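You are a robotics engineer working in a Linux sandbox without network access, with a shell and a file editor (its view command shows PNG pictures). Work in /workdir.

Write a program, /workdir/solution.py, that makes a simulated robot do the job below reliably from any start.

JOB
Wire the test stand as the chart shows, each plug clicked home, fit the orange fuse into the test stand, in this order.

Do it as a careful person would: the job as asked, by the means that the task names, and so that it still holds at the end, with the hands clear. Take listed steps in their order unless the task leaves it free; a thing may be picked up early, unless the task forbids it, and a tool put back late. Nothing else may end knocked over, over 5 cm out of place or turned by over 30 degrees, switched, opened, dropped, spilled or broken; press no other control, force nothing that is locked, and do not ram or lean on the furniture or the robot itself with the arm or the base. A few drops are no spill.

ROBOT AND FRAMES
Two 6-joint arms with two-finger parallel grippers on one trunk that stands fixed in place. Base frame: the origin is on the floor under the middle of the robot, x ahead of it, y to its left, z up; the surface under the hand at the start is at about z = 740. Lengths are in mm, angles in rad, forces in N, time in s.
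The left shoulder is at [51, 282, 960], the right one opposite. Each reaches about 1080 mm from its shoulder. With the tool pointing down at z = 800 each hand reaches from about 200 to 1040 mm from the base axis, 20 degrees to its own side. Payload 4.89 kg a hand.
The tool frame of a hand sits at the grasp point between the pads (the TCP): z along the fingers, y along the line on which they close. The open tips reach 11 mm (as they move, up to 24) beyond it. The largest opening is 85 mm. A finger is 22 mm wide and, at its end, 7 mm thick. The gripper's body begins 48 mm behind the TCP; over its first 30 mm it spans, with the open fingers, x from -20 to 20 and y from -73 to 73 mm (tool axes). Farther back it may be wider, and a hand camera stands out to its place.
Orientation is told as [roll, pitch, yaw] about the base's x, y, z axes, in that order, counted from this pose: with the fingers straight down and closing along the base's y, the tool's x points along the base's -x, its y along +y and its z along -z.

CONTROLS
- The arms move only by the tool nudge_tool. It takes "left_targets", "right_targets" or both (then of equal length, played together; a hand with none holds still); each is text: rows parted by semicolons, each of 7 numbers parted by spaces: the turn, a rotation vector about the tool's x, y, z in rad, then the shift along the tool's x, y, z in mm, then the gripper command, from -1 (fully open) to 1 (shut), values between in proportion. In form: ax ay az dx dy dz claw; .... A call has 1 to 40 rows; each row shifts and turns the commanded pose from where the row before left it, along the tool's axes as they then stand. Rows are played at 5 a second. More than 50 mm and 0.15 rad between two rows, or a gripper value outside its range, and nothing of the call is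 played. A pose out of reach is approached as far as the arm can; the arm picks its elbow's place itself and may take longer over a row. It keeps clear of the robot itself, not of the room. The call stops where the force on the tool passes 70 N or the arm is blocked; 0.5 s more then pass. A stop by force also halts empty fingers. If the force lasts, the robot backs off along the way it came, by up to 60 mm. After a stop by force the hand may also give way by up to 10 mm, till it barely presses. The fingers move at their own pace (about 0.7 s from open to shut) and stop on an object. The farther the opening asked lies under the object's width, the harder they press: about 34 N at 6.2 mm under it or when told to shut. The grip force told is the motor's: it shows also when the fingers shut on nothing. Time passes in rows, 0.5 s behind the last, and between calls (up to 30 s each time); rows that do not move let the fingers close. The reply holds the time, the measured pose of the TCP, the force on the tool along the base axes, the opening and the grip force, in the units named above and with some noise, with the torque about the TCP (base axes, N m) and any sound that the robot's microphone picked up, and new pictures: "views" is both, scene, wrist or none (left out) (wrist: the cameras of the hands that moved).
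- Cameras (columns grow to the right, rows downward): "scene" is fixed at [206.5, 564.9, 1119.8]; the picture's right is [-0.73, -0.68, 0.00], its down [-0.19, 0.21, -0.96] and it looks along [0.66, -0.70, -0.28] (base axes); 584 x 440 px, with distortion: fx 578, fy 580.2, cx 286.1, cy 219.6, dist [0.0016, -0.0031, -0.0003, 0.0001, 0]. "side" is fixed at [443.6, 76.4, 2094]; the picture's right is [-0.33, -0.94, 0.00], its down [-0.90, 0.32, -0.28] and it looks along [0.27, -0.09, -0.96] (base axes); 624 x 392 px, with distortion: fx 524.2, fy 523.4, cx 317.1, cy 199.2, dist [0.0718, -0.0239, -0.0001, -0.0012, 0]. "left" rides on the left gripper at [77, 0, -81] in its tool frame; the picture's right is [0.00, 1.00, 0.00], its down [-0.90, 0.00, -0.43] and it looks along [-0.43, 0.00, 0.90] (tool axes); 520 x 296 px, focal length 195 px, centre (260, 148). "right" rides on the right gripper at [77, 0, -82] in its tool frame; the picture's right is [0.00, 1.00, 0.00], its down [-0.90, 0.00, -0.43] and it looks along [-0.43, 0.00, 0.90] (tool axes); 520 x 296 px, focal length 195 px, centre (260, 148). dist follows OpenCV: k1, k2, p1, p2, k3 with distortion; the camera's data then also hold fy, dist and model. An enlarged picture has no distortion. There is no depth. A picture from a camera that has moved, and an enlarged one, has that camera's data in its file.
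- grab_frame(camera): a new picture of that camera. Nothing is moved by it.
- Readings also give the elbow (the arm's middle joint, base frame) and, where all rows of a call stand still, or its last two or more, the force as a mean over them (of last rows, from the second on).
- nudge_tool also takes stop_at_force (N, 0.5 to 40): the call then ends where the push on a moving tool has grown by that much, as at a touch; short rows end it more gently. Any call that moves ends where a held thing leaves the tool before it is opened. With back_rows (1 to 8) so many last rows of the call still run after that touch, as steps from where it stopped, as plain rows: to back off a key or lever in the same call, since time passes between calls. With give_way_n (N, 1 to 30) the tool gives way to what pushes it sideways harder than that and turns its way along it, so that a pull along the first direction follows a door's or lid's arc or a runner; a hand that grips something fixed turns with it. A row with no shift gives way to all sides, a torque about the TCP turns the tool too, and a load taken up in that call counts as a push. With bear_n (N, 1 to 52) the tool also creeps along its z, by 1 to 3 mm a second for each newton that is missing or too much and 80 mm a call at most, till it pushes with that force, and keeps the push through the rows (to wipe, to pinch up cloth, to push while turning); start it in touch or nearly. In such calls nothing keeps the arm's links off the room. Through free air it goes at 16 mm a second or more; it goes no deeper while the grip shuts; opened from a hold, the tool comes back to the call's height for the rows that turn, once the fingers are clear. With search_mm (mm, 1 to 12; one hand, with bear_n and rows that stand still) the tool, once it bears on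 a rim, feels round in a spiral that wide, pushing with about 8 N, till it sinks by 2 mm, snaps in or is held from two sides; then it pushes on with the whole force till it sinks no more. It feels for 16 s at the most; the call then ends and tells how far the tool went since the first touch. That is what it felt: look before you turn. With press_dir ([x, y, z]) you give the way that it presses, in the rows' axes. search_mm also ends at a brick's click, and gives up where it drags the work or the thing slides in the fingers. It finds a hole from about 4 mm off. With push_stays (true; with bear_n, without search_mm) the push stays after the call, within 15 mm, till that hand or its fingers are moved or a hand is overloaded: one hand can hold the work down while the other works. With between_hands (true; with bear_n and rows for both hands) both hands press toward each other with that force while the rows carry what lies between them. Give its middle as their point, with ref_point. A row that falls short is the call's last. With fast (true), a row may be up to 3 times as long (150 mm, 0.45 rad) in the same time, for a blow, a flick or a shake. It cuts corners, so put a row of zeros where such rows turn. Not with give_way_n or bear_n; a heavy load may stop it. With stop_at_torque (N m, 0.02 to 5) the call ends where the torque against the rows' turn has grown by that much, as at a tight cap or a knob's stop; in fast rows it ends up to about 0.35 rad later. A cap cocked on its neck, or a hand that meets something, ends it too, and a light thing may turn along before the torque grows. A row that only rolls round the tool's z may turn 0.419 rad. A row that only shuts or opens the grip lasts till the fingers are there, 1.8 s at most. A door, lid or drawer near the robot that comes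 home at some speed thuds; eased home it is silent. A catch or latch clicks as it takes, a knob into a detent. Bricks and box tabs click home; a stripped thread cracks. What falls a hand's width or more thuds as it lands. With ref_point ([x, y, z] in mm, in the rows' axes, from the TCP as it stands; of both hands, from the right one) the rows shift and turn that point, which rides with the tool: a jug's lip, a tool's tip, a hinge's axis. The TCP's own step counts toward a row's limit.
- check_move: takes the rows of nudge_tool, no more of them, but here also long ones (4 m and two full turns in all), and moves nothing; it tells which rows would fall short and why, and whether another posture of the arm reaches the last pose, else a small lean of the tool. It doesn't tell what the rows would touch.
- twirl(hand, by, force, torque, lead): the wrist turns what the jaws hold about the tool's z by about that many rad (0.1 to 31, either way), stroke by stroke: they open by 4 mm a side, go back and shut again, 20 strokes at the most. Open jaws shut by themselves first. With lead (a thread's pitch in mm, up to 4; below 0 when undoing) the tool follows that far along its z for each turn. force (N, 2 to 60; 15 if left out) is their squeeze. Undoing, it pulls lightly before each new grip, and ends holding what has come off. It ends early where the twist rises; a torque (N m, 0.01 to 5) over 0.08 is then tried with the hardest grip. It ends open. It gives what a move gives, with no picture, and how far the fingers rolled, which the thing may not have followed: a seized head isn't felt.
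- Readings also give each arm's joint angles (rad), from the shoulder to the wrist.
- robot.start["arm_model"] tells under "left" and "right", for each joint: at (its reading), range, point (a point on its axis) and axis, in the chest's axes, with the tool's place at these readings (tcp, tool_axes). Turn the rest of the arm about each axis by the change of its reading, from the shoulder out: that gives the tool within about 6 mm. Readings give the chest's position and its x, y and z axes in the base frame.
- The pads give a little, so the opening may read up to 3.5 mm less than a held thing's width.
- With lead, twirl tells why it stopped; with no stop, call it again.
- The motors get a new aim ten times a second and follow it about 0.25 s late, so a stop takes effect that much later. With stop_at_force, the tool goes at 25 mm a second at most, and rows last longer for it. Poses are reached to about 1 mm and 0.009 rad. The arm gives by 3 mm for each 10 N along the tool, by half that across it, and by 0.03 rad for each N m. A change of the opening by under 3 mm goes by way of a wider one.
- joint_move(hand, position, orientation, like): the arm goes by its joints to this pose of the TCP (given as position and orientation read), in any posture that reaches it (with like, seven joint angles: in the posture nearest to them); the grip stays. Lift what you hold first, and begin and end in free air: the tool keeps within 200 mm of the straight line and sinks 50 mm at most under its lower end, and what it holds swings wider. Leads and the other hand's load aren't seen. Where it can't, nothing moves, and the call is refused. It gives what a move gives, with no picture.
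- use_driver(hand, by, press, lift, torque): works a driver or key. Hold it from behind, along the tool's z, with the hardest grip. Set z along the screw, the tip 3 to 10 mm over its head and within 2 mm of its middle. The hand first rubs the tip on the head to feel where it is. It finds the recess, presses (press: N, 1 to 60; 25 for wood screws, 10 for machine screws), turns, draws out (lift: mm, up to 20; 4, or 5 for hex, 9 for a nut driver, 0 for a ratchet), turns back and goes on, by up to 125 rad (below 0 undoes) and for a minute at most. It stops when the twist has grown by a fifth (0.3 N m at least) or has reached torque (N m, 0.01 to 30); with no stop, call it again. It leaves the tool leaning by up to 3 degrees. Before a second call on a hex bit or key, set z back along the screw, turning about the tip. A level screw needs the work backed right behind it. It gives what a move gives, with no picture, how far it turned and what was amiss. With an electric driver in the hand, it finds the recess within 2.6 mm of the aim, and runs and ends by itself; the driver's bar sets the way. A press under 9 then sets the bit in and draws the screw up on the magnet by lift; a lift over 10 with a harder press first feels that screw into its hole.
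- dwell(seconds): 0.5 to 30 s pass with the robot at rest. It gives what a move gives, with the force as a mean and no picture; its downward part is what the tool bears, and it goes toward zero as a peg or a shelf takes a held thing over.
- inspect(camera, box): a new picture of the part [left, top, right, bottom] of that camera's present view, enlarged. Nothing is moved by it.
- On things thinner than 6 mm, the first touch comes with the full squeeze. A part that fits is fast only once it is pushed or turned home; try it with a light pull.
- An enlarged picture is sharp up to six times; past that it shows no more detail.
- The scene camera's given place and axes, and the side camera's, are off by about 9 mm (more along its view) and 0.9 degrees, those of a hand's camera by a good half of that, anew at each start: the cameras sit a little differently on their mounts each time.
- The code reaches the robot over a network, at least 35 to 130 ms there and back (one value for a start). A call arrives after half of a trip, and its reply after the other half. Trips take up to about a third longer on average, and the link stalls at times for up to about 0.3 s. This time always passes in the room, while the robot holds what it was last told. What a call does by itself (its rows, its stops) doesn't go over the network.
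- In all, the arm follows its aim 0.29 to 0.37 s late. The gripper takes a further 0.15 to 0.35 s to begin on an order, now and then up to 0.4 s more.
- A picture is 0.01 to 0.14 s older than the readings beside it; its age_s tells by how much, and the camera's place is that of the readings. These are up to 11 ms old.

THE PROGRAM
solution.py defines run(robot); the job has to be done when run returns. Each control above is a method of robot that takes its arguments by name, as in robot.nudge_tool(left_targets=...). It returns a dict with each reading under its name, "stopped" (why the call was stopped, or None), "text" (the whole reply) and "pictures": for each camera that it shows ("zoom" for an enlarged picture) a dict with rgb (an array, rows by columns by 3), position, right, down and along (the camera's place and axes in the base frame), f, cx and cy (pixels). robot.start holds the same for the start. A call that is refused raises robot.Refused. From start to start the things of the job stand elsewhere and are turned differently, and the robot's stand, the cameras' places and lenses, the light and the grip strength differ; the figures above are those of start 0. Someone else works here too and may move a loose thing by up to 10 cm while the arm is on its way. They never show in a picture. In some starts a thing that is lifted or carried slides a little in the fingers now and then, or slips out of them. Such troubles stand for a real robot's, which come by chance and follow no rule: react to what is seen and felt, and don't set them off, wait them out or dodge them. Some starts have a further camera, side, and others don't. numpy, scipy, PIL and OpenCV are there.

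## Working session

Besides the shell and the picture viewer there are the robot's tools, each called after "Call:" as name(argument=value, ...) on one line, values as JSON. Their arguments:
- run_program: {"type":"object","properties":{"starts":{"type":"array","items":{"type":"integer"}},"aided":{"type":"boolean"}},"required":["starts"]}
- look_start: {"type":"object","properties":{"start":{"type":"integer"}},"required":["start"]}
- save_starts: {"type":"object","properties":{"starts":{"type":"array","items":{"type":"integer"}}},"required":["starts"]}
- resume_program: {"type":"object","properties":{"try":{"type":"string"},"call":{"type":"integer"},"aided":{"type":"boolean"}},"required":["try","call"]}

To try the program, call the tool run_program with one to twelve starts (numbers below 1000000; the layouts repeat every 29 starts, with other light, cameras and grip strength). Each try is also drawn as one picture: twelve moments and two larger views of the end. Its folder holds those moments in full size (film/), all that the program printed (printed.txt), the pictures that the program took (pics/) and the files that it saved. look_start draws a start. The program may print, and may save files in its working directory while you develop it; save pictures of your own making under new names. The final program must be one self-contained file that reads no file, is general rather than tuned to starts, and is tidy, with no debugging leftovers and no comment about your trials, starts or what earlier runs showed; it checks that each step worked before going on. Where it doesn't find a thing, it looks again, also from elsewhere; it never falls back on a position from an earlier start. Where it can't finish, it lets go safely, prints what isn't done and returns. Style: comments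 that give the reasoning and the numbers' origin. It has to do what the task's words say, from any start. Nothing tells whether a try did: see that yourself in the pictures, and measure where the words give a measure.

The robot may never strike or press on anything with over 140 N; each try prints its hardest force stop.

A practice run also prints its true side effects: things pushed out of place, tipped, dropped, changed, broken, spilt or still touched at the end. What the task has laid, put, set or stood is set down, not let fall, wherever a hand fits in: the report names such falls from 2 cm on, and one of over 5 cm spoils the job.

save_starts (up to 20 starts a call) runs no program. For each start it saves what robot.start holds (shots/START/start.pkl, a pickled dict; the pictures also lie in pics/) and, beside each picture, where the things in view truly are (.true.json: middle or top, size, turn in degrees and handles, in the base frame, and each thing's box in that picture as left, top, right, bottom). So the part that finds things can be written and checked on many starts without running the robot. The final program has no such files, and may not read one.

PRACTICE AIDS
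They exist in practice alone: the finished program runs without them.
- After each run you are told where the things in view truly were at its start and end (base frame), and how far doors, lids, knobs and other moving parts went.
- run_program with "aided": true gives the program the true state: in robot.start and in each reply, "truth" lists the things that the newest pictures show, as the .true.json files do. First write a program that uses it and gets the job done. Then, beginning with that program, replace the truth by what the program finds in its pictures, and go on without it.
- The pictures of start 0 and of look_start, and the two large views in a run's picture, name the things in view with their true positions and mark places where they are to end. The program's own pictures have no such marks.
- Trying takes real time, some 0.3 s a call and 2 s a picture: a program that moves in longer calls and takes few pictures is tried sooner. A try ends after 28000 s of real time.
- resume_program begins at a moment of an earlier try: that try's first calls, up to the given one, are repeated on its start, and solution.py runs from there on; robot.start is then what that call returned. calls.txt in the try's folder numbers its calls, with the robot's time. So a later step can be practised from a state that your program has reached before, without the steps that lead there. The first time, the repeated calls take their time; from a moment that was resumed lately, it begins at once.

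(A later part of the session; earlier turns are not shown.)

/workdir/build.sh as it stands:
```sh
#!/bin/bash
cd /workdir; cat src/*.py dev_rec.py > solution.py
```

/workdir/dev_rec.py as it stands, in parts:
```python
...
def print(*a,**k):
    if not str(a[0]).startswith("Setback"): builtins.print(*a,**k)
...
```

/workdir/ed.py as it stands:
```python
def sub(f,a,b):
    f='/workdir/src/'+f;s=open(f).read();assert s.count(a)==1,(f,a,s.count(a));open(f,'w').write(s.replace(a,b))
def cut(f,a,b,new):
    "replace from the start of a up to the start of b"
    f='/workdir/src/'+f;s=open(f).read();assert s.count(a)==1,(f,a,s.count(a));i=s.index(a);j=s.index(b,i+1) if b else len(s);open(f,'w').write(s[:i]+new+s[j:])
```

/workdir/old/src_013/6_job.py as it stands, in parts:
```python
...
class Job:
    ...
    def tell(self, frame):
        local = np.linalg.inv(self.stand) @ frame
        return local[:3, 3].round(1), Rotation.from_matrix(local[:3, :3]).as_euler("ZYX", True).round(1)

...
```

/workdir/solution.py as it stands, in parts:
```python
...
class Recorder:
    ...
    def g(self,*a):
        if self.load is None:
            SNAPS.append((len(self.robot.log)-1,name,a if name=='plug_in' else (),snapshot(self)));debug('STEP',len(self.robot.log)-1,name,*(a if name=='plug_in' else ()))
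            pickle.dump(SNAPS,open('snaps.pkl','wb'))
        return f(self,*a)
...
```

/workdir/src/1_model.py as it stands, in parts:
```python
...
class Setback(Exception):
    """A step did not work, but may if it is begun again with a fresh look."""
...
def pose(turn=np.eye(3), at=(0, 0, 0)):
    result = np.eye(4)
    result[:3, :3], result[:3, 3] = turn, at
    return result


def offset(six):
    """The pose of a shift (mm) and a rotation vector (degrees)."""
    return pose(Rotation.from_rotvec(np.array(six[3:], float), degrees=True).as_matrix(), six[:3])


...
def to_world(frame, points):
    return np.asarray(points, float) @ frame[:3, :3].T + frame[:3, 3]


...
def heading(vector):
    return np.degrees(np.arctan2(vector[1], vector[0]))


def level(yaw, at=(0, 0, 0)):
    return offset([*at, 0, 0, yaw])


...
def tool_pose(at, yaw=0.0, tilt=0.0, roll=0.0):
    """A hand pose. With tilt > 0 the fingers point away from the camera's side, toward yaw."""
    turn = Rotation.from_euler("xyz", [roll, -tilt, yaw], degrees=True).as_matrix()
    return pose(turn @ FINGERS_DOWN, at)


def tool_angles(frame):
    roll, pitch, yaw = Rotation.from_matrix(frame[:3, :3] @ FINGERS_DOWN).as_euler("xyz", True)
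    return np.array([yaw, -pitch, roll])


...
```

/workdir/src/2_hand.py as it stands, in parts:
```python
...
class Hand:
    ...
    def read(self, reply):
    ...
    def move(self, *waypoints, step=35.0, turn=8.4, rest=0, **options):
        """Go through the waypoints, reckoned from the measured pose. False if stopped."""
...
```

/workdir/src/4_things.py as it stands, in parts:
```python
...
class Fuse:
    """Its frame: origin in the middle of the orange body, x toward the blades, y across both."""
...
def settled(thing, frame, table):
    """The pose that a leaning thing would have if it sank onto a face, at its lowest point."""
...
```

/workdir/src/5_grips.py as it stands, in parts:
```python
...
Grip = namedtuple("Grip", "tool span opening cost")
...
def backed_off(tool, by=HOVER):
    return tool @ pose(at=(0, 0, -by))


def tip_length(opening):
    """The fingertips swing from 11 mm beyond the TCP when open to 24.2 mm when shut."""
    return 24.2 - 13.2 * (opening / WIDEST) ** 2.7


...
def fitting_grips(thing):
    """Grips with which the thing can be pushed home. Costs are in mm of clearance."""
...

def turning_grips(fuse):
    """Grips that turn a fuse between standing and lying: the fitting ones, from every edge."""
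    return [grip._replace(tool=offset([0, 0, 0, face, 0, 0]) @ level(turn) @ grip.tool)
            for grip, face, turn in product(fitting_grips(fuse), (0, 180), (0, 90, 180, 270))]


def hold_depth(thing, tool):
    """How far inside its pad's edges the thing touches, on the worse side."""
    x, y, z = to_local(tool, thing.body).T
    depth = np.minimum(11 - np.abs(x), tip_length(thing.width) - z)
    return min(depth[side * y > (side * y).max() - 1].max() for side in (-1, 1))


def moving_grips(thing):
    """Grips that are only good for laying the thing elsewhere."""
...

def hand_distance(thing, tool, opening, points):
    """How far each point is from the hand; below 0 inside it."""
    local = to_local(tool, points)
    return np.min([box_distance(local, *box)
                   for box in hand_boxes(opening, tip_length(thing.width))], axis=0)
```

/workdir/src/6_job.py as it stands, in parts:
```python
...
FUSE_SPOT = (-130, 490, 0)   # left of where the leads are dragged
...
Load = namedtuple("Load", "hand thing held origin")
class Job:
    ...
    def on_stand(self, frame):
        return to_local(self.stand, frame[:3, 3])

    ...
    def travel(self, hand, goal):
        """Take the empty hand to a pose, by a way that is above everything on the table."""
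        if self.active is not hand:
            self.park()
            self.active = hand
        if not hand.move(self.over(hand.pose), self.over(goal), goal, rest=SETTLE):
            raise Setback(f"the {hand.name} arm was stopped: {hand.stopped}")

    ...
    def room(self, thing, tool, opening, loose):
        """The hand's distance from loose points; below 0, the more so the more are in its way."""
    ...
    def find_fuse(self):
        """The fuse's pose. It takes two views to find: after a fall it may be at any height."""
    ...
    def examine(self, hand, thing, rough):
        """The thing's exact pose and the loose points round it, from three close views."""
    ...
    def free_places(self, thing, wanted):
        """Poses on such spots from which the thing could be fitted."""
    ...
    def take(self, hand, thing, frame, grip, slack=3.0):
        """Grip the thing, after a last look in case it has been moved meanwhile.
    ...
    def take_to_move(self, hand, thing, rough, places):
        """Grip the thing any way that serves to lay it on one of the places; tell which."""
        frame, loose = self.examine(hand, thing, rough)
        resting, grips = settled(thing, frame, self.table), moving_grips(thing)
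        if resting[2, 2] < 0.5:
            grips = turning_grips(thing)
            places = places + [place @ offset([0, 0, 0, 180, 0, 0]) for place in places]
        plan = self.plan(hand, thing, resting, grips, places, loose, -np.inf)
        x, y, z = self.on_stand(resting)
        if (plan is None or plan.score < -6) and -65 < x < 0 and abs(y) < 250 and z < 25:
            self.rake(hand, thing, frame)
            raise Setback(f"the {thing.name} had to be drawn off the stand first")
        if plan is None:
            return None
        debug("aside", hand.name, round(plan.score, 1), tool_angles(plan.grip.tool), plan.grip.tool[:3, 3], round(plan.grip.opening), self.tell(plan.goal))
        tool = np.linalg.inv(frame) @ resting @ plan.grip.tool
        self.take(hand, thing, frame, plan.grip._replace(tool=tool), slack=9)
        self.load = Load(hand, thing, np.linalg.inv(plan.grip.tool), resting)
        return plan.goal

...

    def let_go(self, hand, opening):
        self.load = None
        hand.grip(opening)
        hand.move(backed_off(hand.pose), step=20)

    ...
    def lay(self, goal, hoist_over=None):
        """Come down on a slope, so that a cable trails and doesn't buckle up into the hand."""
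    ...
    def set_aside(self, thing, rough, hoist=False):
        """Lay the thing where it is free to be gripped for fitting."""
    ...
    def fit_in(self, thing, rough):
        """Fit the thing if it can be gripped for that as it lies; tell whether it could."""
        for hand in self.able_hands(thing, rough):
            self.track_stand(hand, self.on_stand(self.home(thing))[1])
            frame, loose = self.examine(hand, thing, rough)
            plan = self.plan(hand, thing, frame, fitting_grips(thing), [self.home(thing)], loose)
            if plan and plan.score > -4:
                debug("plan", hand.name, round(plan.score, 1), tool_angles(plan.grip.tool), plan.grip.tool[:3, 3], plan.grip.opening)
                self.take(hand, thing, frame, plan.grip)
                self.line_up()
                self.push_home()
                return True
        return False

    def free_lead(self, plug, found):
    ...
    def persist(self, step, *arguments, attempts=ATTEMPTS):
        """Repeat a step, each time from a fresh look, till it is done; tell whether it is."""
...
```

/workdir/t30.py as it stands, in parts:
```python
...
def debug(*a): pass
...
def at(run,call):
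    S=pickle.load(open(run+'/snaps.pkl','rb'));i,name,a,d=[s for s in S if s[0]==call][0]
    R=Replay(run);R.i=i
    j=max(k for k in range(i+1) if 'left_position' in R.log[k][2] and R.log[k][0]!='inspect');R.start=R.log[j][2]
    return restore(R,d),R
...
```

```bash
cd /workdir; python3 - <<'E'
from ed import *
cut('5_grips.py','def turning_grips','def hold_depth','''def turning_grips(fuse):
    """Grips that turn a fuse from standing to lying: the fitting ones, from either end."""
    return [grip._replace(tool=offset([0, 0, 0, face, 0, 0]) @ level(turn) @ grip.tool)
            for grip, face, turn in product(fitting_grips(fuse), (0, 180), (0, 180))]


''')
sub('5_grips.py','''def hand_distance(''','''def tipping_grips():
    """Shut fingers 5 mm short of a standing fuse and 8 mm below its top, to push it along x."""
    return [Grip(tool_pose((-21 if turn % 180 == 0 else -17, aside, -8), turn, tilt)
                 @ pose(at=(0, 0, -tip_length(0))), 0, 0, 0.05 * abs(tilt) + 0.1 * abs(aside))
            for turn, tilt, aside in product((0, 90, 180, 270), (0, 20, -20), (0, 10, -10))]


def hand_distance(''')
cut('6_job.py','''        resting, grips = settled(''','''        x, y, z = self.on_stand(resting)''','''        resting, grips = settled(thing, frame, self.table), moving_grips(thing)
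        standing = isinstance(thing, Fuse) and abs(resting[2, 2]) < 0.5
        if standing:
            grips = turning_grips(thing)
            places = places + [place @ offset([0, 0, 0, 180, 0, 0]) for place in places]
        plan = self.plan(hand, thing, resting, grips, places, loose, -np.inf)
        if plan is None and standing:
            self.tip_over(hand, thing, frame, loose)
            raise Setback(f"the {thing.name} had to be tipped onto a face first")
''')
sub('6_job.py','''    def let_go(self, hand, opening):''','''    def tip_over(self, hand, fuse, frame, loose):
        """Push a standing fuse at its top, toward the face where the hand has more room."""
        top = (*frame[:2, 3], to_world(frame, fuse.whole)[:, 2].max())
        push = pose(at=(24, 0, 0))      # 9 mm to reach a blade, 9 till it tips, and some to spare
        spots = [level(heading(side * frame[:3, 2]), top) for side in (1, -1)]
        plans = [self.plan(hand, fuse, spot, tipping_grips(), [spot @ push], loose, -np.inf)
                 for spot in spots]
        if not any(plans):
            raise Setback(f"the fingers can't get at the {fuse.name}")
        plan = max(filter(None, plans), key=lambda plan: plan.score)
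        tool = plan.goal @ np.linalg.inv(push) @ plan.grip.tool
        self.bad_grips.append(tool)     # should it still stand, the next push is another
        hand.width = 0
        self.travel(hand, backed_off(tool))
        debug("tip", self.tell(plan.goal), tool_angles(plan.grip.tool), round(plan.score, 1))
        if hand.move(tool, step=4, stop_at_force=5):
            hand.move(plan.goal @ plan.grip.tool, step=2, stop_at_force=5)
        hand.move(backed_off(hand.pose), step=20)

    def let_go(self, hand, opening):''')
E
grep -n "resting\[2, 2\]" src/6_job.py; sed -n '/def settled/,/^def lying/p' src/4_things.py
cat > t31.py <<'E'
from t30 import *
import time
job,R=at('runs/030_start112',291)
fuse=Fuse();rough=job.find_fuse();places=job.free_places(fuse,FUSE_SPOT)
places=places+[place @ offset([0, 0, 0, 180, 0, 0]) for place in places]
grips=turning_grips(fuse);print(len(grips))
job.travel=lambda *a:None;job.left.move=lambda *a,**k:True
for name,turn,h in(('side',[90,0,0],14.7),('cap',[0,-90,0],10.8)):
  for x,y,z in((-78,533,0),(-200,600,0),(-120,300,0),(-40,260,0),(40,255,0),(40,270,0),(90,330,0),(-50,150,0),(-18,200,0),(18,180,91),(45,95,70),(100,190,16),(135,200,0)):
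    out=[];t=time.time()
    for yaw in range(0,360,30):
        frame=job.stand@level(yaw,(x,y,z+h))@offset([0,0,0,*turn])
        p=job.plan(job.left,fuse,frame,grips,places,least_room=-np.inf)
        try: job.bad_grips=[];job.tip_over(job.left,fuse,frame,np.zeros((0,3)));t_='t'
        except Setback: t_='-'
        out.append('  '+('g' if p else '-')+t_)
    print(name,(x,y,z),''.join(out),round((time.time()-t)/12,1))
E
python3 t31.py
```

```text
359:        standing = isinstance(thing, Fuse) and abs(resting[2, 2]) < 0.5
def settled(thing, frame, table):
    """The pose that a leaning thing would have if it sank onto a face, at its lowest point."""
    axis = np.abs(frame[2, :3]).argmax()
    lean, _ = Rotation.align_vectors([UP], [frame[:3, axis] * np.sign(frame[2, axis])])
    result = pose(lean.as_matrix() @ frame[:3, :3], frame[:3, 3])
    lowest, bottom = (to_world(at, thing.shape)[:, 2].min() for at in (frame, result))
    return shifted(result, UP * (max(lowest, table) - bottom))


def lying(thing, spot, yaw):
36
side (-78, 533, 0)   -t  -t  -t  -t  -t  -t  -t  -t  -t  -t  -t  -t 0.1
side (-200, 600, 0)   -t  -t  -t  -t  -t  -t  -t  -t  -t  -t  -t  -t 0.1
side (-120, 300, 0)   -t  -t  -t  -t  -t  -t  -t  -t  -t  -t  -t  -t 0.1
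side (-40, 260, 0)   -t  -t  -t  -t  -t  -t  -t  -t  -t  -t  -t  -t 0.1
side (40, 255, 0)   -t  -t  -t  -t  -t  -t  -t  -t  -t  -t  -t  -t 0.2
side (40, 270, 0)   -t  -t  -t  -t  -t  -t  -t  -t  -t  -t  -t  -t 0.1
side (90, 330, 0)   -t  -t  -t  -t  -t  -t  -t  -t  -t  -t  -t  -t 0.1
side (-50, 150, 0)   -t  -t  -t  --  --  -t  -t  -t  -t  --  --  -t 0.2
side (-18, 200, 0)   -t  --  --  -t  --  -t  -t  --  --  -t  --  -t 0.2
side (18, 180, 91)   -t  -t  -t  -t  -t  -t  -t  -t  -t  -t  -t  -t 0.1
side (45, 95, 70)   -t  -t  -t  -t  -t  -t  -t  -t  -t  -t  -t  -t 0.0
side (100, 190, 16)   --  --  --  --  --  --  --  --  --  --  --  -- 0.1
side (135, 200, 0)   --  --  --  --  --  --  --  --  --  --  --  -- 0.1
cap (-78, 533, 0)   gt  gt  gt  gt  gt  gt  gt  gt  gt  gt  gt  gt 0.0
cap (-200, 600, 0)   gt  gt  gt  gt  gt  gt  gt  gt  gt  gt  gt  gt 0.0
cap (-120, 300, 0)   gt  gt  gt  gt  gt  gt  gt  gt  gt  gt  gt  gt 0.0
cap (-40, 260, 0)   gt  gt  gt  gt  gt  gt  gt  gt  gt  gt  gt  gt 0.0
cap (40, 255, 0)   -t  -t  -t  gt  gt  -t  -t  -t  -t  gt  gt  -t 0.1
cap (40, 270, 0)   -t  -t  -t  gt  gt  gt  -t  -t  -t  gt  gt  gt 0.1
cap (90, 330, 0)   gt  -t  -t  gt  gt  gt  gt  -t  -t  gt  gt  gt 0.1
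cap (-50, 150, 0)   g-  g-  -t  -t  gt  gt  g-  g-  -t  -t  gt  gt 0.2
cap (-18, 200, 0)   -t  --  -t  -t  --  --  -t  --  -t  -t  --  -- 0.2
cap (18, 180, 91)   -t  -t  -t  -t  -t  -t  -t  -t  -t  -t  -t  -t 0.1
cap (45, 95, 70)   -t  -t  -t  -t  -t  -t  -t  -t  -t  -t  -t  -t 0.1
cap (100, 190, 16)   --  --  --  --  --  --  --  --  --  --  --  -- 0.1
cap (135, 200, 0)   --  --  --  --  --  --  --  --  --  --  --  -- 0.1
```

```bash
cd /workdir; python3 - <<'E'
from ed import *
sub('6_job.py','abs(resting[2, 2]) < 0.5','resting[2, 2] < 0.5')
sub('6_job.py','''        if plan is None and standing:
            self.tip_over(hand, thing, frame, loose)
''','''        if plan is None and standing and self.tip_over(hand, thing, frame, loose):
''')
sub('6_job.py','''        """Push a standing fuse at its top, toward the face where the hand has more room."""
''','''        """Push a standing fuse at its top, from the freer side. False if neither has room."""
''')
sub('6_job.py','''            raise Setback(f"the fingers can't get at the {fuse.name}")
''','''            return False
''')
sub('6_job.py','''            hand.move(plan.goal @ plan.grip.tool, step=2, stop_at_force=5)
        hand.move(backed_off(hand.pose), step=20)
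''','''            hand.move(plan.goal @ plan.grip.tool, step=2, stop_at_force=5)
        hand.move(backed_off(hand.pose), step=20)
        return True
''')
E
cat drop.txt; cat > standup.txt <<'E'

def _stand_up(self, x, y, z, yaw0):
    fuse=Fuse(); rough=self.find_fuse(); hand=self.left
    frame, loose=self.examine(hand,fuse,rough)
    grips=[g._replace(tool=level(turn)@pose(at=(0,0,1))@g.tool, opening=48) for g in fitting_grips(fuse) for turn in (90,270)]
    goals=[self.stand@level(yaw0+d,(x,y,z+14.7))@offset([0,0,0,s,0,0]) for d in (0,30,-30,60,-60,90) for s in (90,-90)]
    plan=self.plan(hand,fuse,frame,grips,goals,least_room=-np.inf)
    if plan is None: debug("SETBACK no plan to stand up"); return True
    self.take(hand,fuse,frame,plan.grip,slack=9); self.load=Load(hand,fuse,np.linalg.inv(plan.grip.tool),frame)
    self.lay(plan.goal); debug("STOOD",self.tell(plan.goal)); return True
def _back(self):
    self.set_aside(Fuse(), self.find_fuse()); return True
def _do(self):
    self.persist(self.get_bearings)
    rng=np.random.default_rng(int(self.stand[1,3]*10)%1000)
    self.persist(_back,self)
    for spot in ((-78,533,0),(-150,420,0),(17,180,91),(-60,270,0),(45,95,70)):
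        self.persist(_stand_up,self,*spot,rng.uniform(0,360),attempts=2)
        ok=self.persist(_back,self,attempts=7); debug("RESULT",spot,ok)
        if not ok: break
Job.do=_do
E
./build.sh; cat standup.txt >> solution.py; python3 -m py_compile solution.py
```

```text
import random
_cf=Job.carry_fuse;_br=Job.bring
def carry_fuse(self,goal):
    if goal[2,3]-self.table<90 or not self.drops: return _cf(self,goal)
    def bring(*frames,**o):
        del self.bring
        d=self.drops.pop(0)
        k=[i for i,f in enumerate(frames) if np.linalg.norm((f[:3,3]-goal[:3,3])[:2])>=d][-1]
        _br(self,*frames[:k+1],**o)
        debug('DROP',len(self.robot.log)-1,d,self.tell(self.load_pose()))
        h=self.load.hand;self.last_seen['orange']=self.load_pose()[:3,3];self.let_go(h,45)
        self.setbacks=-1
        raise Setback('dropped')
    self.bring=bring
    return _cf(self,goal)
Job.carry_fuse=carry_fuse
def do(self):
    rnd=random.Random(int(self.left.pose[0,3]*10+self.left.gains[0]*1e6))
    self.drops=[rnd.choice([0,10,20,35,50,70,95]) for _ in range(3)]
    self.persist(self.get_bearings,attempts=4);self.persist(self.clear_fuse);self.wire('red')
    n=9
    while True:
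        n=len(self.drops)
        if self.persist(self.fit_fuse,attempts=7) or len(self.drops)==n: break
Job.do=do
```

Call:
run_program(starts=[101,102,115,121], aided=true)

```text
start 101: the program ran to its end; ended at 892 s after 415 calls; force stops 0; side effects: none; picture: runs/031_start101/film.png
truly, at the start (base frame, mm): red patch lead middle [717.0, -145.0, 743.0]; red patch plug middle [727.0, -36.0, 746.0], turned 160.0 degrees; red patch plug middle [766.0, -47.0, 746.0], turned -11.0 degrees; blue patch lead middle [779.0, 210.0, 743.0]; blue patch plug middle [774.0, 321.0, 746.0], turned -2.0 degrees; blue patch plug middle [813.0, 316.0, 746.0], turned 170.0 degrees; yellow patch lead middle [757.0, -364.0, 743.0]; yellow patch plug middle [729.0, -259.0, 746.0], turned 166.0 degrees; yellow patch plug middle [769.0, -256.0, 746.0], turned 176.0 degrees; test stand middle [908.0, -96.0, 790.0], turned -93.0 degrees; orange fuse middle [632.0, 290.0, 745.0], turned -73.0 degrees
truly, at the end (base frame, mm): red patch lead middle [717.0, -145.0, 743.0]; red patch plug middle [727.0, -36.0, 746.0], turned 160.0 degrees; red patch plug middle [766.0, -47.0, 746.0], turned -11.0 degrees; blue patch lead middle [781.0, 210.0, 743.0]; blue patch plug middle [773.0, 321.0, 747.0], turned -7.0 degrees; blue patch plug middle [813.0, 316.0, 747.0], turned 175.0 degrees; yellow patch lead middle [757.0, -364.0, 743.0]; yellow patch plug middle [729.0, -259.0, 746.0], turned 166.0 degrees; yellow patch plug middle [769.0, -256.0, 746.0], turned 176.0 degrees; test stand middle [908.0, -96.0, 790.0], turned -93.0 degrees; orange fuse middle [744.0, 410.0, 745.0], turned -139.0 degrees
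Not done: no plug is in the socket OUT.
Not done: no plug is in the socket POWER.
Not done: no plug is in the socket SERVO.
Not done: no plug is in the socket SIGNAL.
Not done: no plug is in the socket MOTOR.
Not done: no plug is in the socket IN.
Not done: the orange fuse is not fitted.
real 1013 cpu 86

start 102: the program ran to its end; ended at 951 s after 455 calls; force stops 0; side effects: none; picture: runs/031_start102/film.png
truly, at the start (base frame, mm): red patch lead middle [800.0, -145.0, 743.0]; red patch plug middle [766.0, -41.0, 746.0], turned -177.0 degrees; red patch plug middle [806.0, -36.0, 746.0], turned 12.0 degrees; blue patch lead middle [730.0, 218.0, 743.0]; blue patch plug middle [723.0, 329.0, 746.0], turned -1.0 degrees; blue patch plug middle [763.0, 324.0, 746.0], turned 171.0 degrees; yellow patch lead middle [840.0, -373.0, 743.0]; yellow patch plug middle [765.0, -294.0, 746.0], turned -170.0 degrees; yellow patch plug middle [799.0, -272.0, 746.0], turned -155.0 degrees; test stand middle [913.0, -59.0, 790.0], turned -91.0 degrees; orange fuse middle [817.0, 307.0, 745.0], turned -17.0 degrees
truly, at the end (base frame, mm): red patch lead middle [800.0, -145.0, 743.0]; red patch plug middle [766.0, -41.0, 746.0], turned -177.0 degrees; red patch plug middle [806.0, -36.0, 746.0], turned 12.0 degrees; blue patch lead middle [730.0, 219.0, 743.0]; blue patch plug middle [722.0, 330.0, 746.0], turned -6.0 degrees; blue patch plug middle [763.0, 324.0, 747.0], turned 173.0 degrees; yellow patch lead middle [840.0, -373.0, 743.0]; yellow patch plug middle [765.0, -294.0, 746.0], turned -170.0 degrees; yellow patch plug middle [799.0, -272.0, 746.0], turned -155.0 degrees; test stand middle [913.0, -59.0, 790.0], turned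 -91.0 degrees; orange fuse middle [729.0, 439.0, 745.0], turned 89.0 degrees
Not done: no plug is in the socket OUT.
Not done: no plug is in the socket POWER.
Not done: no plug is in the socket SERVO.
Not done: no plug is in the socket SIGNAL.
Not done: no plug is in the socket MOTOR.
Not done: no plug is in the socket IN.
Not done: the orange fuse is not fitted.
real 1100 cpu 97

start 115: the program ran to its end; ended at 878 s after 416 calls; force stops 0; side effects: none; picture: runs/031_start115/film.png
truly, at the start (base frame, mm): red patch lead middle [742.0, -37.0, 743.0]; red patch plug middle [742.0, 72.0, 746.0], turned 165.0 degrees; red patch plug middle [782.0, 65.0, 746.0], turned -6.0 degrees; blue patch lead middle [769.0, 206.0, 743.0]; blue patch plug middle [715.0, 302.0, 746.0], turned 24.0 degrees; blue patch plug middle [753.0, 315.0, 746.0], turned -163.0 degrees; yellow patch lead middle [730.0, -333.0, 743.0]; yellow patch plug middle [710.0, -226.0, 746.0], turned 157.0 degrees; yellow patch plug middle [750.0, -226.0, 746.0], turned 172.0 degrees; test stand middle [885.0, 14.0, 790.0], turned -91.0 degrees; orange fuse middle [839.0, 403.0, 745.0], turned 81.0 degrees
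truly, at the end (base frame, mm): red patch lead middle [742.0, -37.0, 743.0]; red patch plug middle [742.0, 72.0, 746.0], turned 165.0 degrees; red patch plug middle [782.0, 65.0, 746.0], turned -6.0 degrees; blue patch lead middle [768.0, 206.0, 743.0]; blue patch plug middle [715.0, 302.0, 746.0], turned 24.0 degrees; blue patch plug middle [752.0, 315.0, 747.0], turned -164.0 degrees; yellow patch lead middle [730.0, -333.0, 743.0]; yellow patch plug middle [710.0, -226.0, 746.0], turned 157.0 degrees; yellow patch plug middle [750.0, -226.0, 746.0], turned 172.0 degrees; test stand middle [885.0, 14.0, 790.0], turned -91.0 degrees; orange fuse middle [708.0, 508.0, 745.0], turned 69.0 degrees
Not done: no plug is in the socket OUT.
Not done: no plug is in the socket POWER.
Not done: no plug is in the socket SERVO.
Not done: no plug is in the socket SIGNAL.
Not done: no plug is in the socket MOTOR.
Not done: no plug is in the socket IN.
Not done: the orange fuse is not fitted.
real 1007 cpu 93

start 121: the program ran to its end; ended at 985 s after 461 calls; force stops 0; side effects: none; picture: runs/031_start121/film.png
truly, at the start (base frame, mm): red patch lead middle [696.0, -30.0, 743.0]; red patch plug middle [720.0, 77.0, 746.0], turned 153.0 degrees; red patch plug middle [756.0, 61.0, 746.0], turned -18.0 degrees; blue patch lead middle [730.0, 246.0, 743.0]; blue patch plug middle [776.0, 346.0, 746.0], turned -30.0 degrees; blue patch plug middle [809.0, 323.0, 746.0], turned 143.0 degrees; yellow patch lead middle [781.0, -284.0, 743.0]; yellow patch plug middle [747.0, -181.0, 746.0], turned 165.0 degrees; yellow patch plug middle [786.0, -176.0, 746.0], turned 180.0 degrees; test stand middle [904.0, 8.0, 790.0], turned -95.0 degrees
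truly, at the end (base frame, mm): red patch lead middle [696.0, -30.0, 743.0]; red patch plug middle [720.0, 77.0, 746.0], turned 153.0 degrees; red patch plug middle [756.0, 61.0, 746.0], turned -18.0 degrees; blue patch lead middle [729.0, 246.0, 743.0]; blue patch plug middle [776.0, 346.0, 746.0], turned -30.0 degrees; blue patch plug middle [805.0, 326.0, 746.0], turned 145.0 degrees; yellow patch lead middle [781.0, -284.0, 743.0]; yellow patch plug middle [747.0, -181.0, 746.0], turned 165.0 degrees; yellow patch plug middle [786.0, -176.0, 746.0], turned 180.0 degrees; test stand middle [904.0, 8.0, 790.0], turned -95.0 degrees
Not done: no plug is in the socket OUT.
Not done: no plug is in the socket POWER.
Not done: no plug is in the socket SERVO.
Not done: no plug is in the socket SIGNAL.
Not done: no plug is in the socket MOTOR.
Not done: no plug is in the socket IN.
Not done: the orange fuse is not fitted.
real 1149 cpu 99
```

```bash
cd /workdir; for s in 101 102 115 121; do echo "== $s"; grep -h "STOOD\|^tip\|SETBACK\|RESULT" runs/031_start$s/debug.txt | tr -d '[]()' | tr -s ' ' | sed 's/the orange fuse//' | cut -c1-90; done
```

```text
== 101
STOOD -78. , 533. , 14.7, -138.3, 0. , 90. 
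tip -60. , 514.5, 30.3, -48.7, 0. , 0. 0. -0. 0. 6.0
SETBACK  had to be tipped onto a face first
RESULT -78, 533, 0 True
STOOD -150. , 420. , 14.7, -153.3, 0. , 90. 
tip -158.8, 441. , 30.3, 116.8, 0. , 0. 0. -0. 0. 6.0
SETBACK  had to be tipped onto a face first
RESULT -150, 420, 0 True
STOOD 17. , 180. , 105.7, -143., 0., 90.
tip 32.7, 160. , 122.7, -49.8, 0. , 0. 0. -0. 0. 5.6
SETBACK  had to be tipped onto a face first
RESULT 17, 180, 91 True
STOOD -60. , 270. , 14.7, 2.3, 0. , -90. 
RESULT -60, 270, 0 True
STOOD 45. , 95. , 84.7, -71.9, 0. , 90. 
tip 27.1, 80.6, 100.3, -150.1, 0. , 0. 90. 20. 0. 5.0
SETBACK  had to be tipped onto a face first
RESULT 45, 95, 70 True
== 102
STOOD -78. , 533. , 14.7, 114.9, 0. , -90. 
tip -55.2, 540.6, 30.7, 23.9, 0. , 0. 0. -0. 0. 6.0
SETBACK  had to be tipped onto a face first
SETBACK  slipped out of the fingers
RESULT -78, 533, 0 True
STOOD -150. , 420. , 14.7, -3.7, 0. , 90. 
tip -154. , 397.9, 30.3, -95.5, 0. , 0. 0. -0. 0. 6.0
SETBACK  had to be tipped onto a face first
RESULT -150, 420, 0 True
SETBACK  slipped out of the fingers
SETBACK no plan to stand up
RESULT 17, 180, 91 True
STOOD -60. , 270. , 14.7, 106.7, 0. , -90. 
tip -36. , 276.2, 30.6, 16.6, 0. , 0. 0. -0. 0. 6.0
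SETBACK  had to be tipped onto a face first
RESULT -60, 270, 0 True
STOOD 45. , 95. , 84.7, -61.4, -0. , 90. 
tip 66.9, 109.9, 100.4, 30.6, 0. , 0. 0. 20. 0. 5.0
SETBACK  had to be tipped onto a face first
RESULT 45, 95, 70 True
== 115
STOOD -78. , 533. , 14.7, -130.5, 0. , 90. 
tip -57.5, 520.2, 30.3, -41.3, 0. , 0. 0. -0. 0. 6.0
SETBACK  had to be tipped onto a face first
RESULT -78, 533, 0 True
STOOD -150. , 420. , 14.7, -162., 0., 90.
tip -153.5, 443.5, 30.2, 106.7, 0. , 0. 0. -0. 0. 6.0
SETBACK  had to be tipped onto a face first
RESULT -150, 420, 0 True
STOOD 17. , 180. , 105.7, -94.1, 0. , 90. 
tip -6.5, 184.8, 122.6, 177., 0., 0. 90. -0. 0. 6.0
SETBACK  had to be tipped onto a face first
RESULT 17, 180, 91 True
STOOD -60. , 270. , 14.7, -118.6, 0. , 90. 
RESULT -60, 270, 0 True
STOOD 45. , 95. , 84.7, 139.1, 0. , -90. 
tip 65.8, 114.6, 100.1, 50.9, 0. , 0. 0. -0. 0. 6.0
SETBACK  had to be tipped onto a face first
RESULT 45, 95, 70 True
== 121
STOOD -78. , 533. , 14.7, 45.9, -0. , 90. 
tip -97.6, 550.3, 30.3, 135.9, 0. , 0. 0. -0. 0. 6.0
SETBACK  had to be tipped onto a face first
RESULT -78, 533, 0 True
STOOD -150. , 420. , 14.7, 25.3, 0. , 90. 
tip -164.6, 443.8, 29.9, 116.5, 0. , 0. 0. -0. 0. 6.0
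SETBACK  had to be tipped onto a face first
RESULT -150, 420, 0 True
STOOD 17. , 180. , 105.7, 41.9, 0. , -90. 
tip -1.8, 198.3, 122.3, 133.4, 0. , 0. 0. -0. 0. 6.0
SETBACK  had to be tipped onto a face first
RESULT 17, 180, 91 True
STOOD -60. , 270. , 14.7, 163.8, 0. , 90. 
tip -58.3, 292.8, 30.5, 82.1, 0. , 0. -90. -0. 0. 6.0
SETBACK  had to be tipped onto a face first
tip -56.5, 294. , 30.3, 77.6, 0. , 0. 90. -0. 0. 6.0
SETBACK  had to be tipped onto a face first
RESULT -60, 270, 0 True
STOOD 45. , 95. , 84.7, -59., 0., 90.
tip 65.2, 109. , 99.7, 32.4, 0. , 0. 0. 20. 0. 5.0
SETBACK  had to be tipped onto a face first
RESULT 45, 95, 70 True
```

```bash
cd /workdir; for s in 104 113; do echo "== $s"; sed -n '/fit_fuse/,$p' runs/030_start$s/debug.txt | grep "^far\|pushed\|searched\|SETBACK\|stopped\|^plan\|^grip" | tr -d '[]()' | tr -s ' ' | cut -c1-110; done; echo == 110; sed -n '/fit_fuse/,$p' runs/030_start110/debug.txt | grep "examine\|hover\|aside\|SETBACK" | tr -d '[]()' | tr -s ' '| cut -c1-110 | head -14; echo == 119;  grep -B7 -A7 "SETBACK" runs/030_start119/debug.txt | tr -d '[]()' | tr -s ' '| cut -c1-130; for s in 117 118; do echo == $s; grep -A3 "^stopped" runs/030_start$s/debug.txt | grep -v "STEP\|SETB" | tr -d '[]()' | tr -s ' ' | sed 's/.*measured one//' | cut -c1-110; done
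```

```text
== 104
plan left 6.0 180. -42. 0. -12.53 0. 20.91 44
grip 30.0 0. -0.5 0. 
far -1.1 -0. 4.6
pushed -11.29 0.25 -0.14 -2.1 -0.29 -0.5 False
searched -3.68 -4.35 -2.65 -1.9 -0.11 0.5 False stopped in row 1 left hand: it sank and bears again, or is hel
pushed -3.11 -3.88 -3.06 -14.8 -0.42 1.59 False
pushed -1.57 -4. -2.55 -31.5 1.07 2.71 False
SETBACK the orange fuse did not snap home
plan left 6.0 180. -42. 0. -12.53 0. 20.91 44
grip 29.9 -0.4 0.4 -0.1
far -0.1 -0.4 1.4
pushed -4.26 0.31 -0.18 -0.7 0.41 -0.99 False
pushed -1.71 0.12 0.06 -12.4 -0.04 3.3 True
== 113
plan left 6.0 180. -42. 0. -12.53 0. 20.91 44
grip 30.0 0.2 -0.2 0.6
far -1.1 0.4 -0.5
pushed -5.95 0.29 -1.19 -2.7 0.61 -0.15 False
searched -0.1 -1.17 -4.61 -1.4 -0.87 0.94 False stopped in row 1 left hand: it sank and bears again, or is hel
pushed -0.07 -1.18 -4.51 -11.5 -0.33 1.78 False
pushed -0.21 -1.1 -4.39 -25. -4.53 2.87 False
SETBACK the orange fuse did not snap home
plan left 6.0 180. -42. 0. -12.53 0. 20.91 44
grip 29.7 -0.1 -0.2 0.7
far -0.9 0.1 0. 
pushed -3.08 -0.78 -0. -10.8 -2.35 1.93 False
pushed 3.04 -0.68 0.95 -16.4 -0.66 4.76 True
== 110
examine orange fuse 77.4, 280.3, 9.9, -125.4, 1.5, -21.5 0.84 -0.7 0.7 -0.4
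examine orange fuse 77.4, 280.1, 9.9, -125.5, 1.5, -21.4 0.9 -0.7 0.5 -0.3
aside left 1.6 90. 42. 0. 3.6 -9.41 23.01 42 -129.8, 495. , 4.8, 180. , 1.6, 0. 
hover 89. , 272.9, 2.7, -122.1, 1.3, -21.3 0.9
SETBACK the orange fuse has moved
examine orange fuse 77.5, 280. , 9.7, -126.1, 1.5, -23.3 0.83 -0.6 0.4 -0.5
examine orange fuse 77.4, 279.9, 9.7, -126.1, 1.5, -23.1 0.86 -0.7 0.3 -0.5
aside left -4.0 90. 42. 0. 3.6 -0.41 23.01 42 -129.8, 495. , 4.8, 180. , 1.6, 0. 
hover 75.8, 277.1, 9.1, -137.1, -4.5, -22.7 0.6
SETBACK the orange fuse has moved
examine orange fuse 77.5, 280.3, 10.3, -125.1, 1.6, -20.5 0.79 -0.6 0.7 0.1
examine orange fuse 77.3, 280.3, 10.3, -125.1, 1.6, -20.4 0.81 -0.7 0.6 0.1
aside left -2.3 90. 28. 0. 3.6 -11.82 24.09 42 -129.8, 495. , 4.8, 180. , 1.6, 0. 
hover 75.9, 280.8, 10.4, -125.1, 1. , -20.4 0.89
== 119
STEP 109 plug_in blue
bend False True
examine blue plug -86.1, 313.1, 6.5, 108.2, 0. , -0. 0.94 -0. 0. 0.8
aside left 4.6 0. -0. 0. 0. 0. 18.62 19 -141.3, 112.2, 6.5, 0., 0., 0.
hover -86. , 312.7, 6.5, 108.1, 0. , -0. 0.88
down -0.51 -0.15 -0.14 False 0.6 0.8 0.2
grip 13.1 -0.3 0.2 -0.6
SETBACK the blue lead caught on something
STEP 137 plug_in blue
examine blue plug -92.2, 328.5, 6.5, 84.9, 0. , 0. 0.89 -0.3 0.6 -0.2
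aside left 6.0 0. -0. 0. 0. 0. 18.62 26 -129.7, 165.3, 6.5, 0., 0., 0.
hover -92.5, 328.6, 6.5, 83.9, 0. , 0. 0.88
down 0.3 -0.02 -0.54 False -0.1 -0.1 -0.8
grip 12.6 -0.3 0.6 0.5
lifted 0.46 -0.84 0.94 0.5 -4.6 -19.9 74.7
== 117
 0.0 -8. , 401.1, 55.3, -87.4, 0.3, -0.1
examine orange fuse 3.4, 380.4, 4.7, -121.2, 1.6, -1.6 0.73 -0.6 1.8 0.6
--
 0.0 -35.2, 412.9, 54.7, -34.2, 0.5, -0.2
examine orange fuse -35.4, 412.5, 4.7, -96.6, 1.6, -0.1 0.88 -0.2 1.4 0.5
== 118
 0.0 35.1, 201.5, 137.4, 178.4, 83.6, -1.5
examine orange fuse 124.2, 303.1, 4.9, 137.7, 1.6, 0.1 0.83 0.7 -1.7 0.3
```

```bash
cd /workdir; python3 - <<'E'
import glob,re,numpy as np
out=[]
for d in sorted(glob.glob('runs/02[1-8]_*')+glob.glob('runs/030_*')):
    try: L=open(d+'/debug.txt').read().splitlines()
    except: continue
    name=None
    for i,l in enumerate(L):
        if l.startswith('examine'): name=l.split()[1]
        if l.startswith('far') and 'None' not in l and name=='orange':
            num=lambda s:[float(x) for x in re.findall(r'-?\d+\.?\d*',s)]
            p=next((m for m in L[i+1:i+8] if m.startswith('pushed')),None)
            if p: e=num(l);v=num(p);out.append((round(v[0],1),round(v[0]+e[2],1),round(v[3]),round(v[1]+e[1]*0,1),round(v[2],1),e[0],'True' in p))
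print(' | '.join('%s %s F%s z%s e%s%s'%(a,b,f,z,e,'*'*s) for a,b,f,y,z,e,s in sorted(out)))
E
```

```text
-11.3 -6.7 F-2 z-0.1 e-1.1 | -9.5 -5.8 F-2 z1.3 e-1.2 | -7.1 -6.6 F-3 z-0.1 e-0.3 | -6.8 -6.2 F-1 z0.1 e-2.2 | -6.7 -6.8 F-2 z0.6 e0.5 | -6.0 -6.5 F-3 z-1.2 e-1.1 | -4.9 -3.2 F0 z1.0 e-0.1 | -4.6 -3.0 F-13 z0.3 e0.9 | -4.4 -3.8 F-12 z0.4 e0.5 | -4.3 -3.1 F-13 z0.5 e0.6 | -4.3 -2.9 F-1 z-0.2 e-0.1 | -4.3 -2.6 F-12 z0.1 e-0.5 | -4.2 -3.0 F-1 z0.4 e-0.2 | -4.2 0.8 F3 z0.1 e-0.8* | -4.0 -4.0 F-10 z-0.2 e-0.1 | -4.0 -3.4 F-12 z0.5 e-0.4 | -4.0 -3.3 F-1 z0.2 e-0.3 | -4.0 -2.8 F-12 z0.6 e-0.3 | -4.0 -2.5 F-12 z0.5 e-0.5 | -3.9 -4.3 F-10 z0.3 e-0.9 | -3.9 -3.4 F-11 z0.2 e-0.6 | -3.9 -2.0 F-11 z1.3 e-1.3 | -3.8 -4.3 F-10 z0.1 e0.4 | -3.8 -3.1 F-12 z0.1 e-0.2 | -3.7 -3.7 F-11 z0.3 e-0.1 | -3.6 -3.2 F-11 z0.6 e-1.2 | -3.6 -2.6 F-12 z0.4 e-0.4 | -3.5 -3.8 F-13 z0.1 e-0.3 | -3.5 -3.3 F-12 z0.4 e-0.7 | -3.5 -3.0 F-1 z0.2 e-0.4 | -3.5 -2.8 F-11 z0.3 e-0.4 | -3.5 -2.7 F-11 z0.4 e-0.1 | -3.4 -4.0 F-13 z-0.2 e0.2 | -3.4 -3.7 F-12 z-0.2 e-0.2 | -3.3 -3.2 F-13 z-0.1 e0.2 | -3.2 -3.3 F-13 z0.5 e0.0 | -3.2 -3.1 F-11 z0.3 e-0.9 | -3.1 -5.2 F-10 z-1.3 e-0.4 | -3.1 -3.8 F-12 z0.1 e0.2 | -3.1 -3.6 F-10 z-0.2 e-0.5 | -3.1 -3.3 F-11 z-0.1 e0.3 | -3.1 -3.1 F-11 z-0.0 e-0.9 | -3.0 -4.4 F-10 z-0.2 e0.4 | -3.0 -3.7 F-10 z-0.7 e0.2 | -3.0 -3.3 F-13 z0.5 e-0.5 | -2.7 -3.2 F-11 z-0.1 e0.1 | -2.7 -2.7 F-10 z0.2 e-0.2 | -2.6 -3.7 F-10 z-0.1 e-0.9 | -2.5 -4.1 F-12 z-0.6 e-0.4 | -1.4 -0.3 F-12 z-0.1 e0.6* | -1.4 -0.2 F1 z0.6 e0.4* | -1.3 -0.3 F-10 z0.1 e0.2* | -1.3 -0.0 F2 z-0.3 e-0.1*
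```

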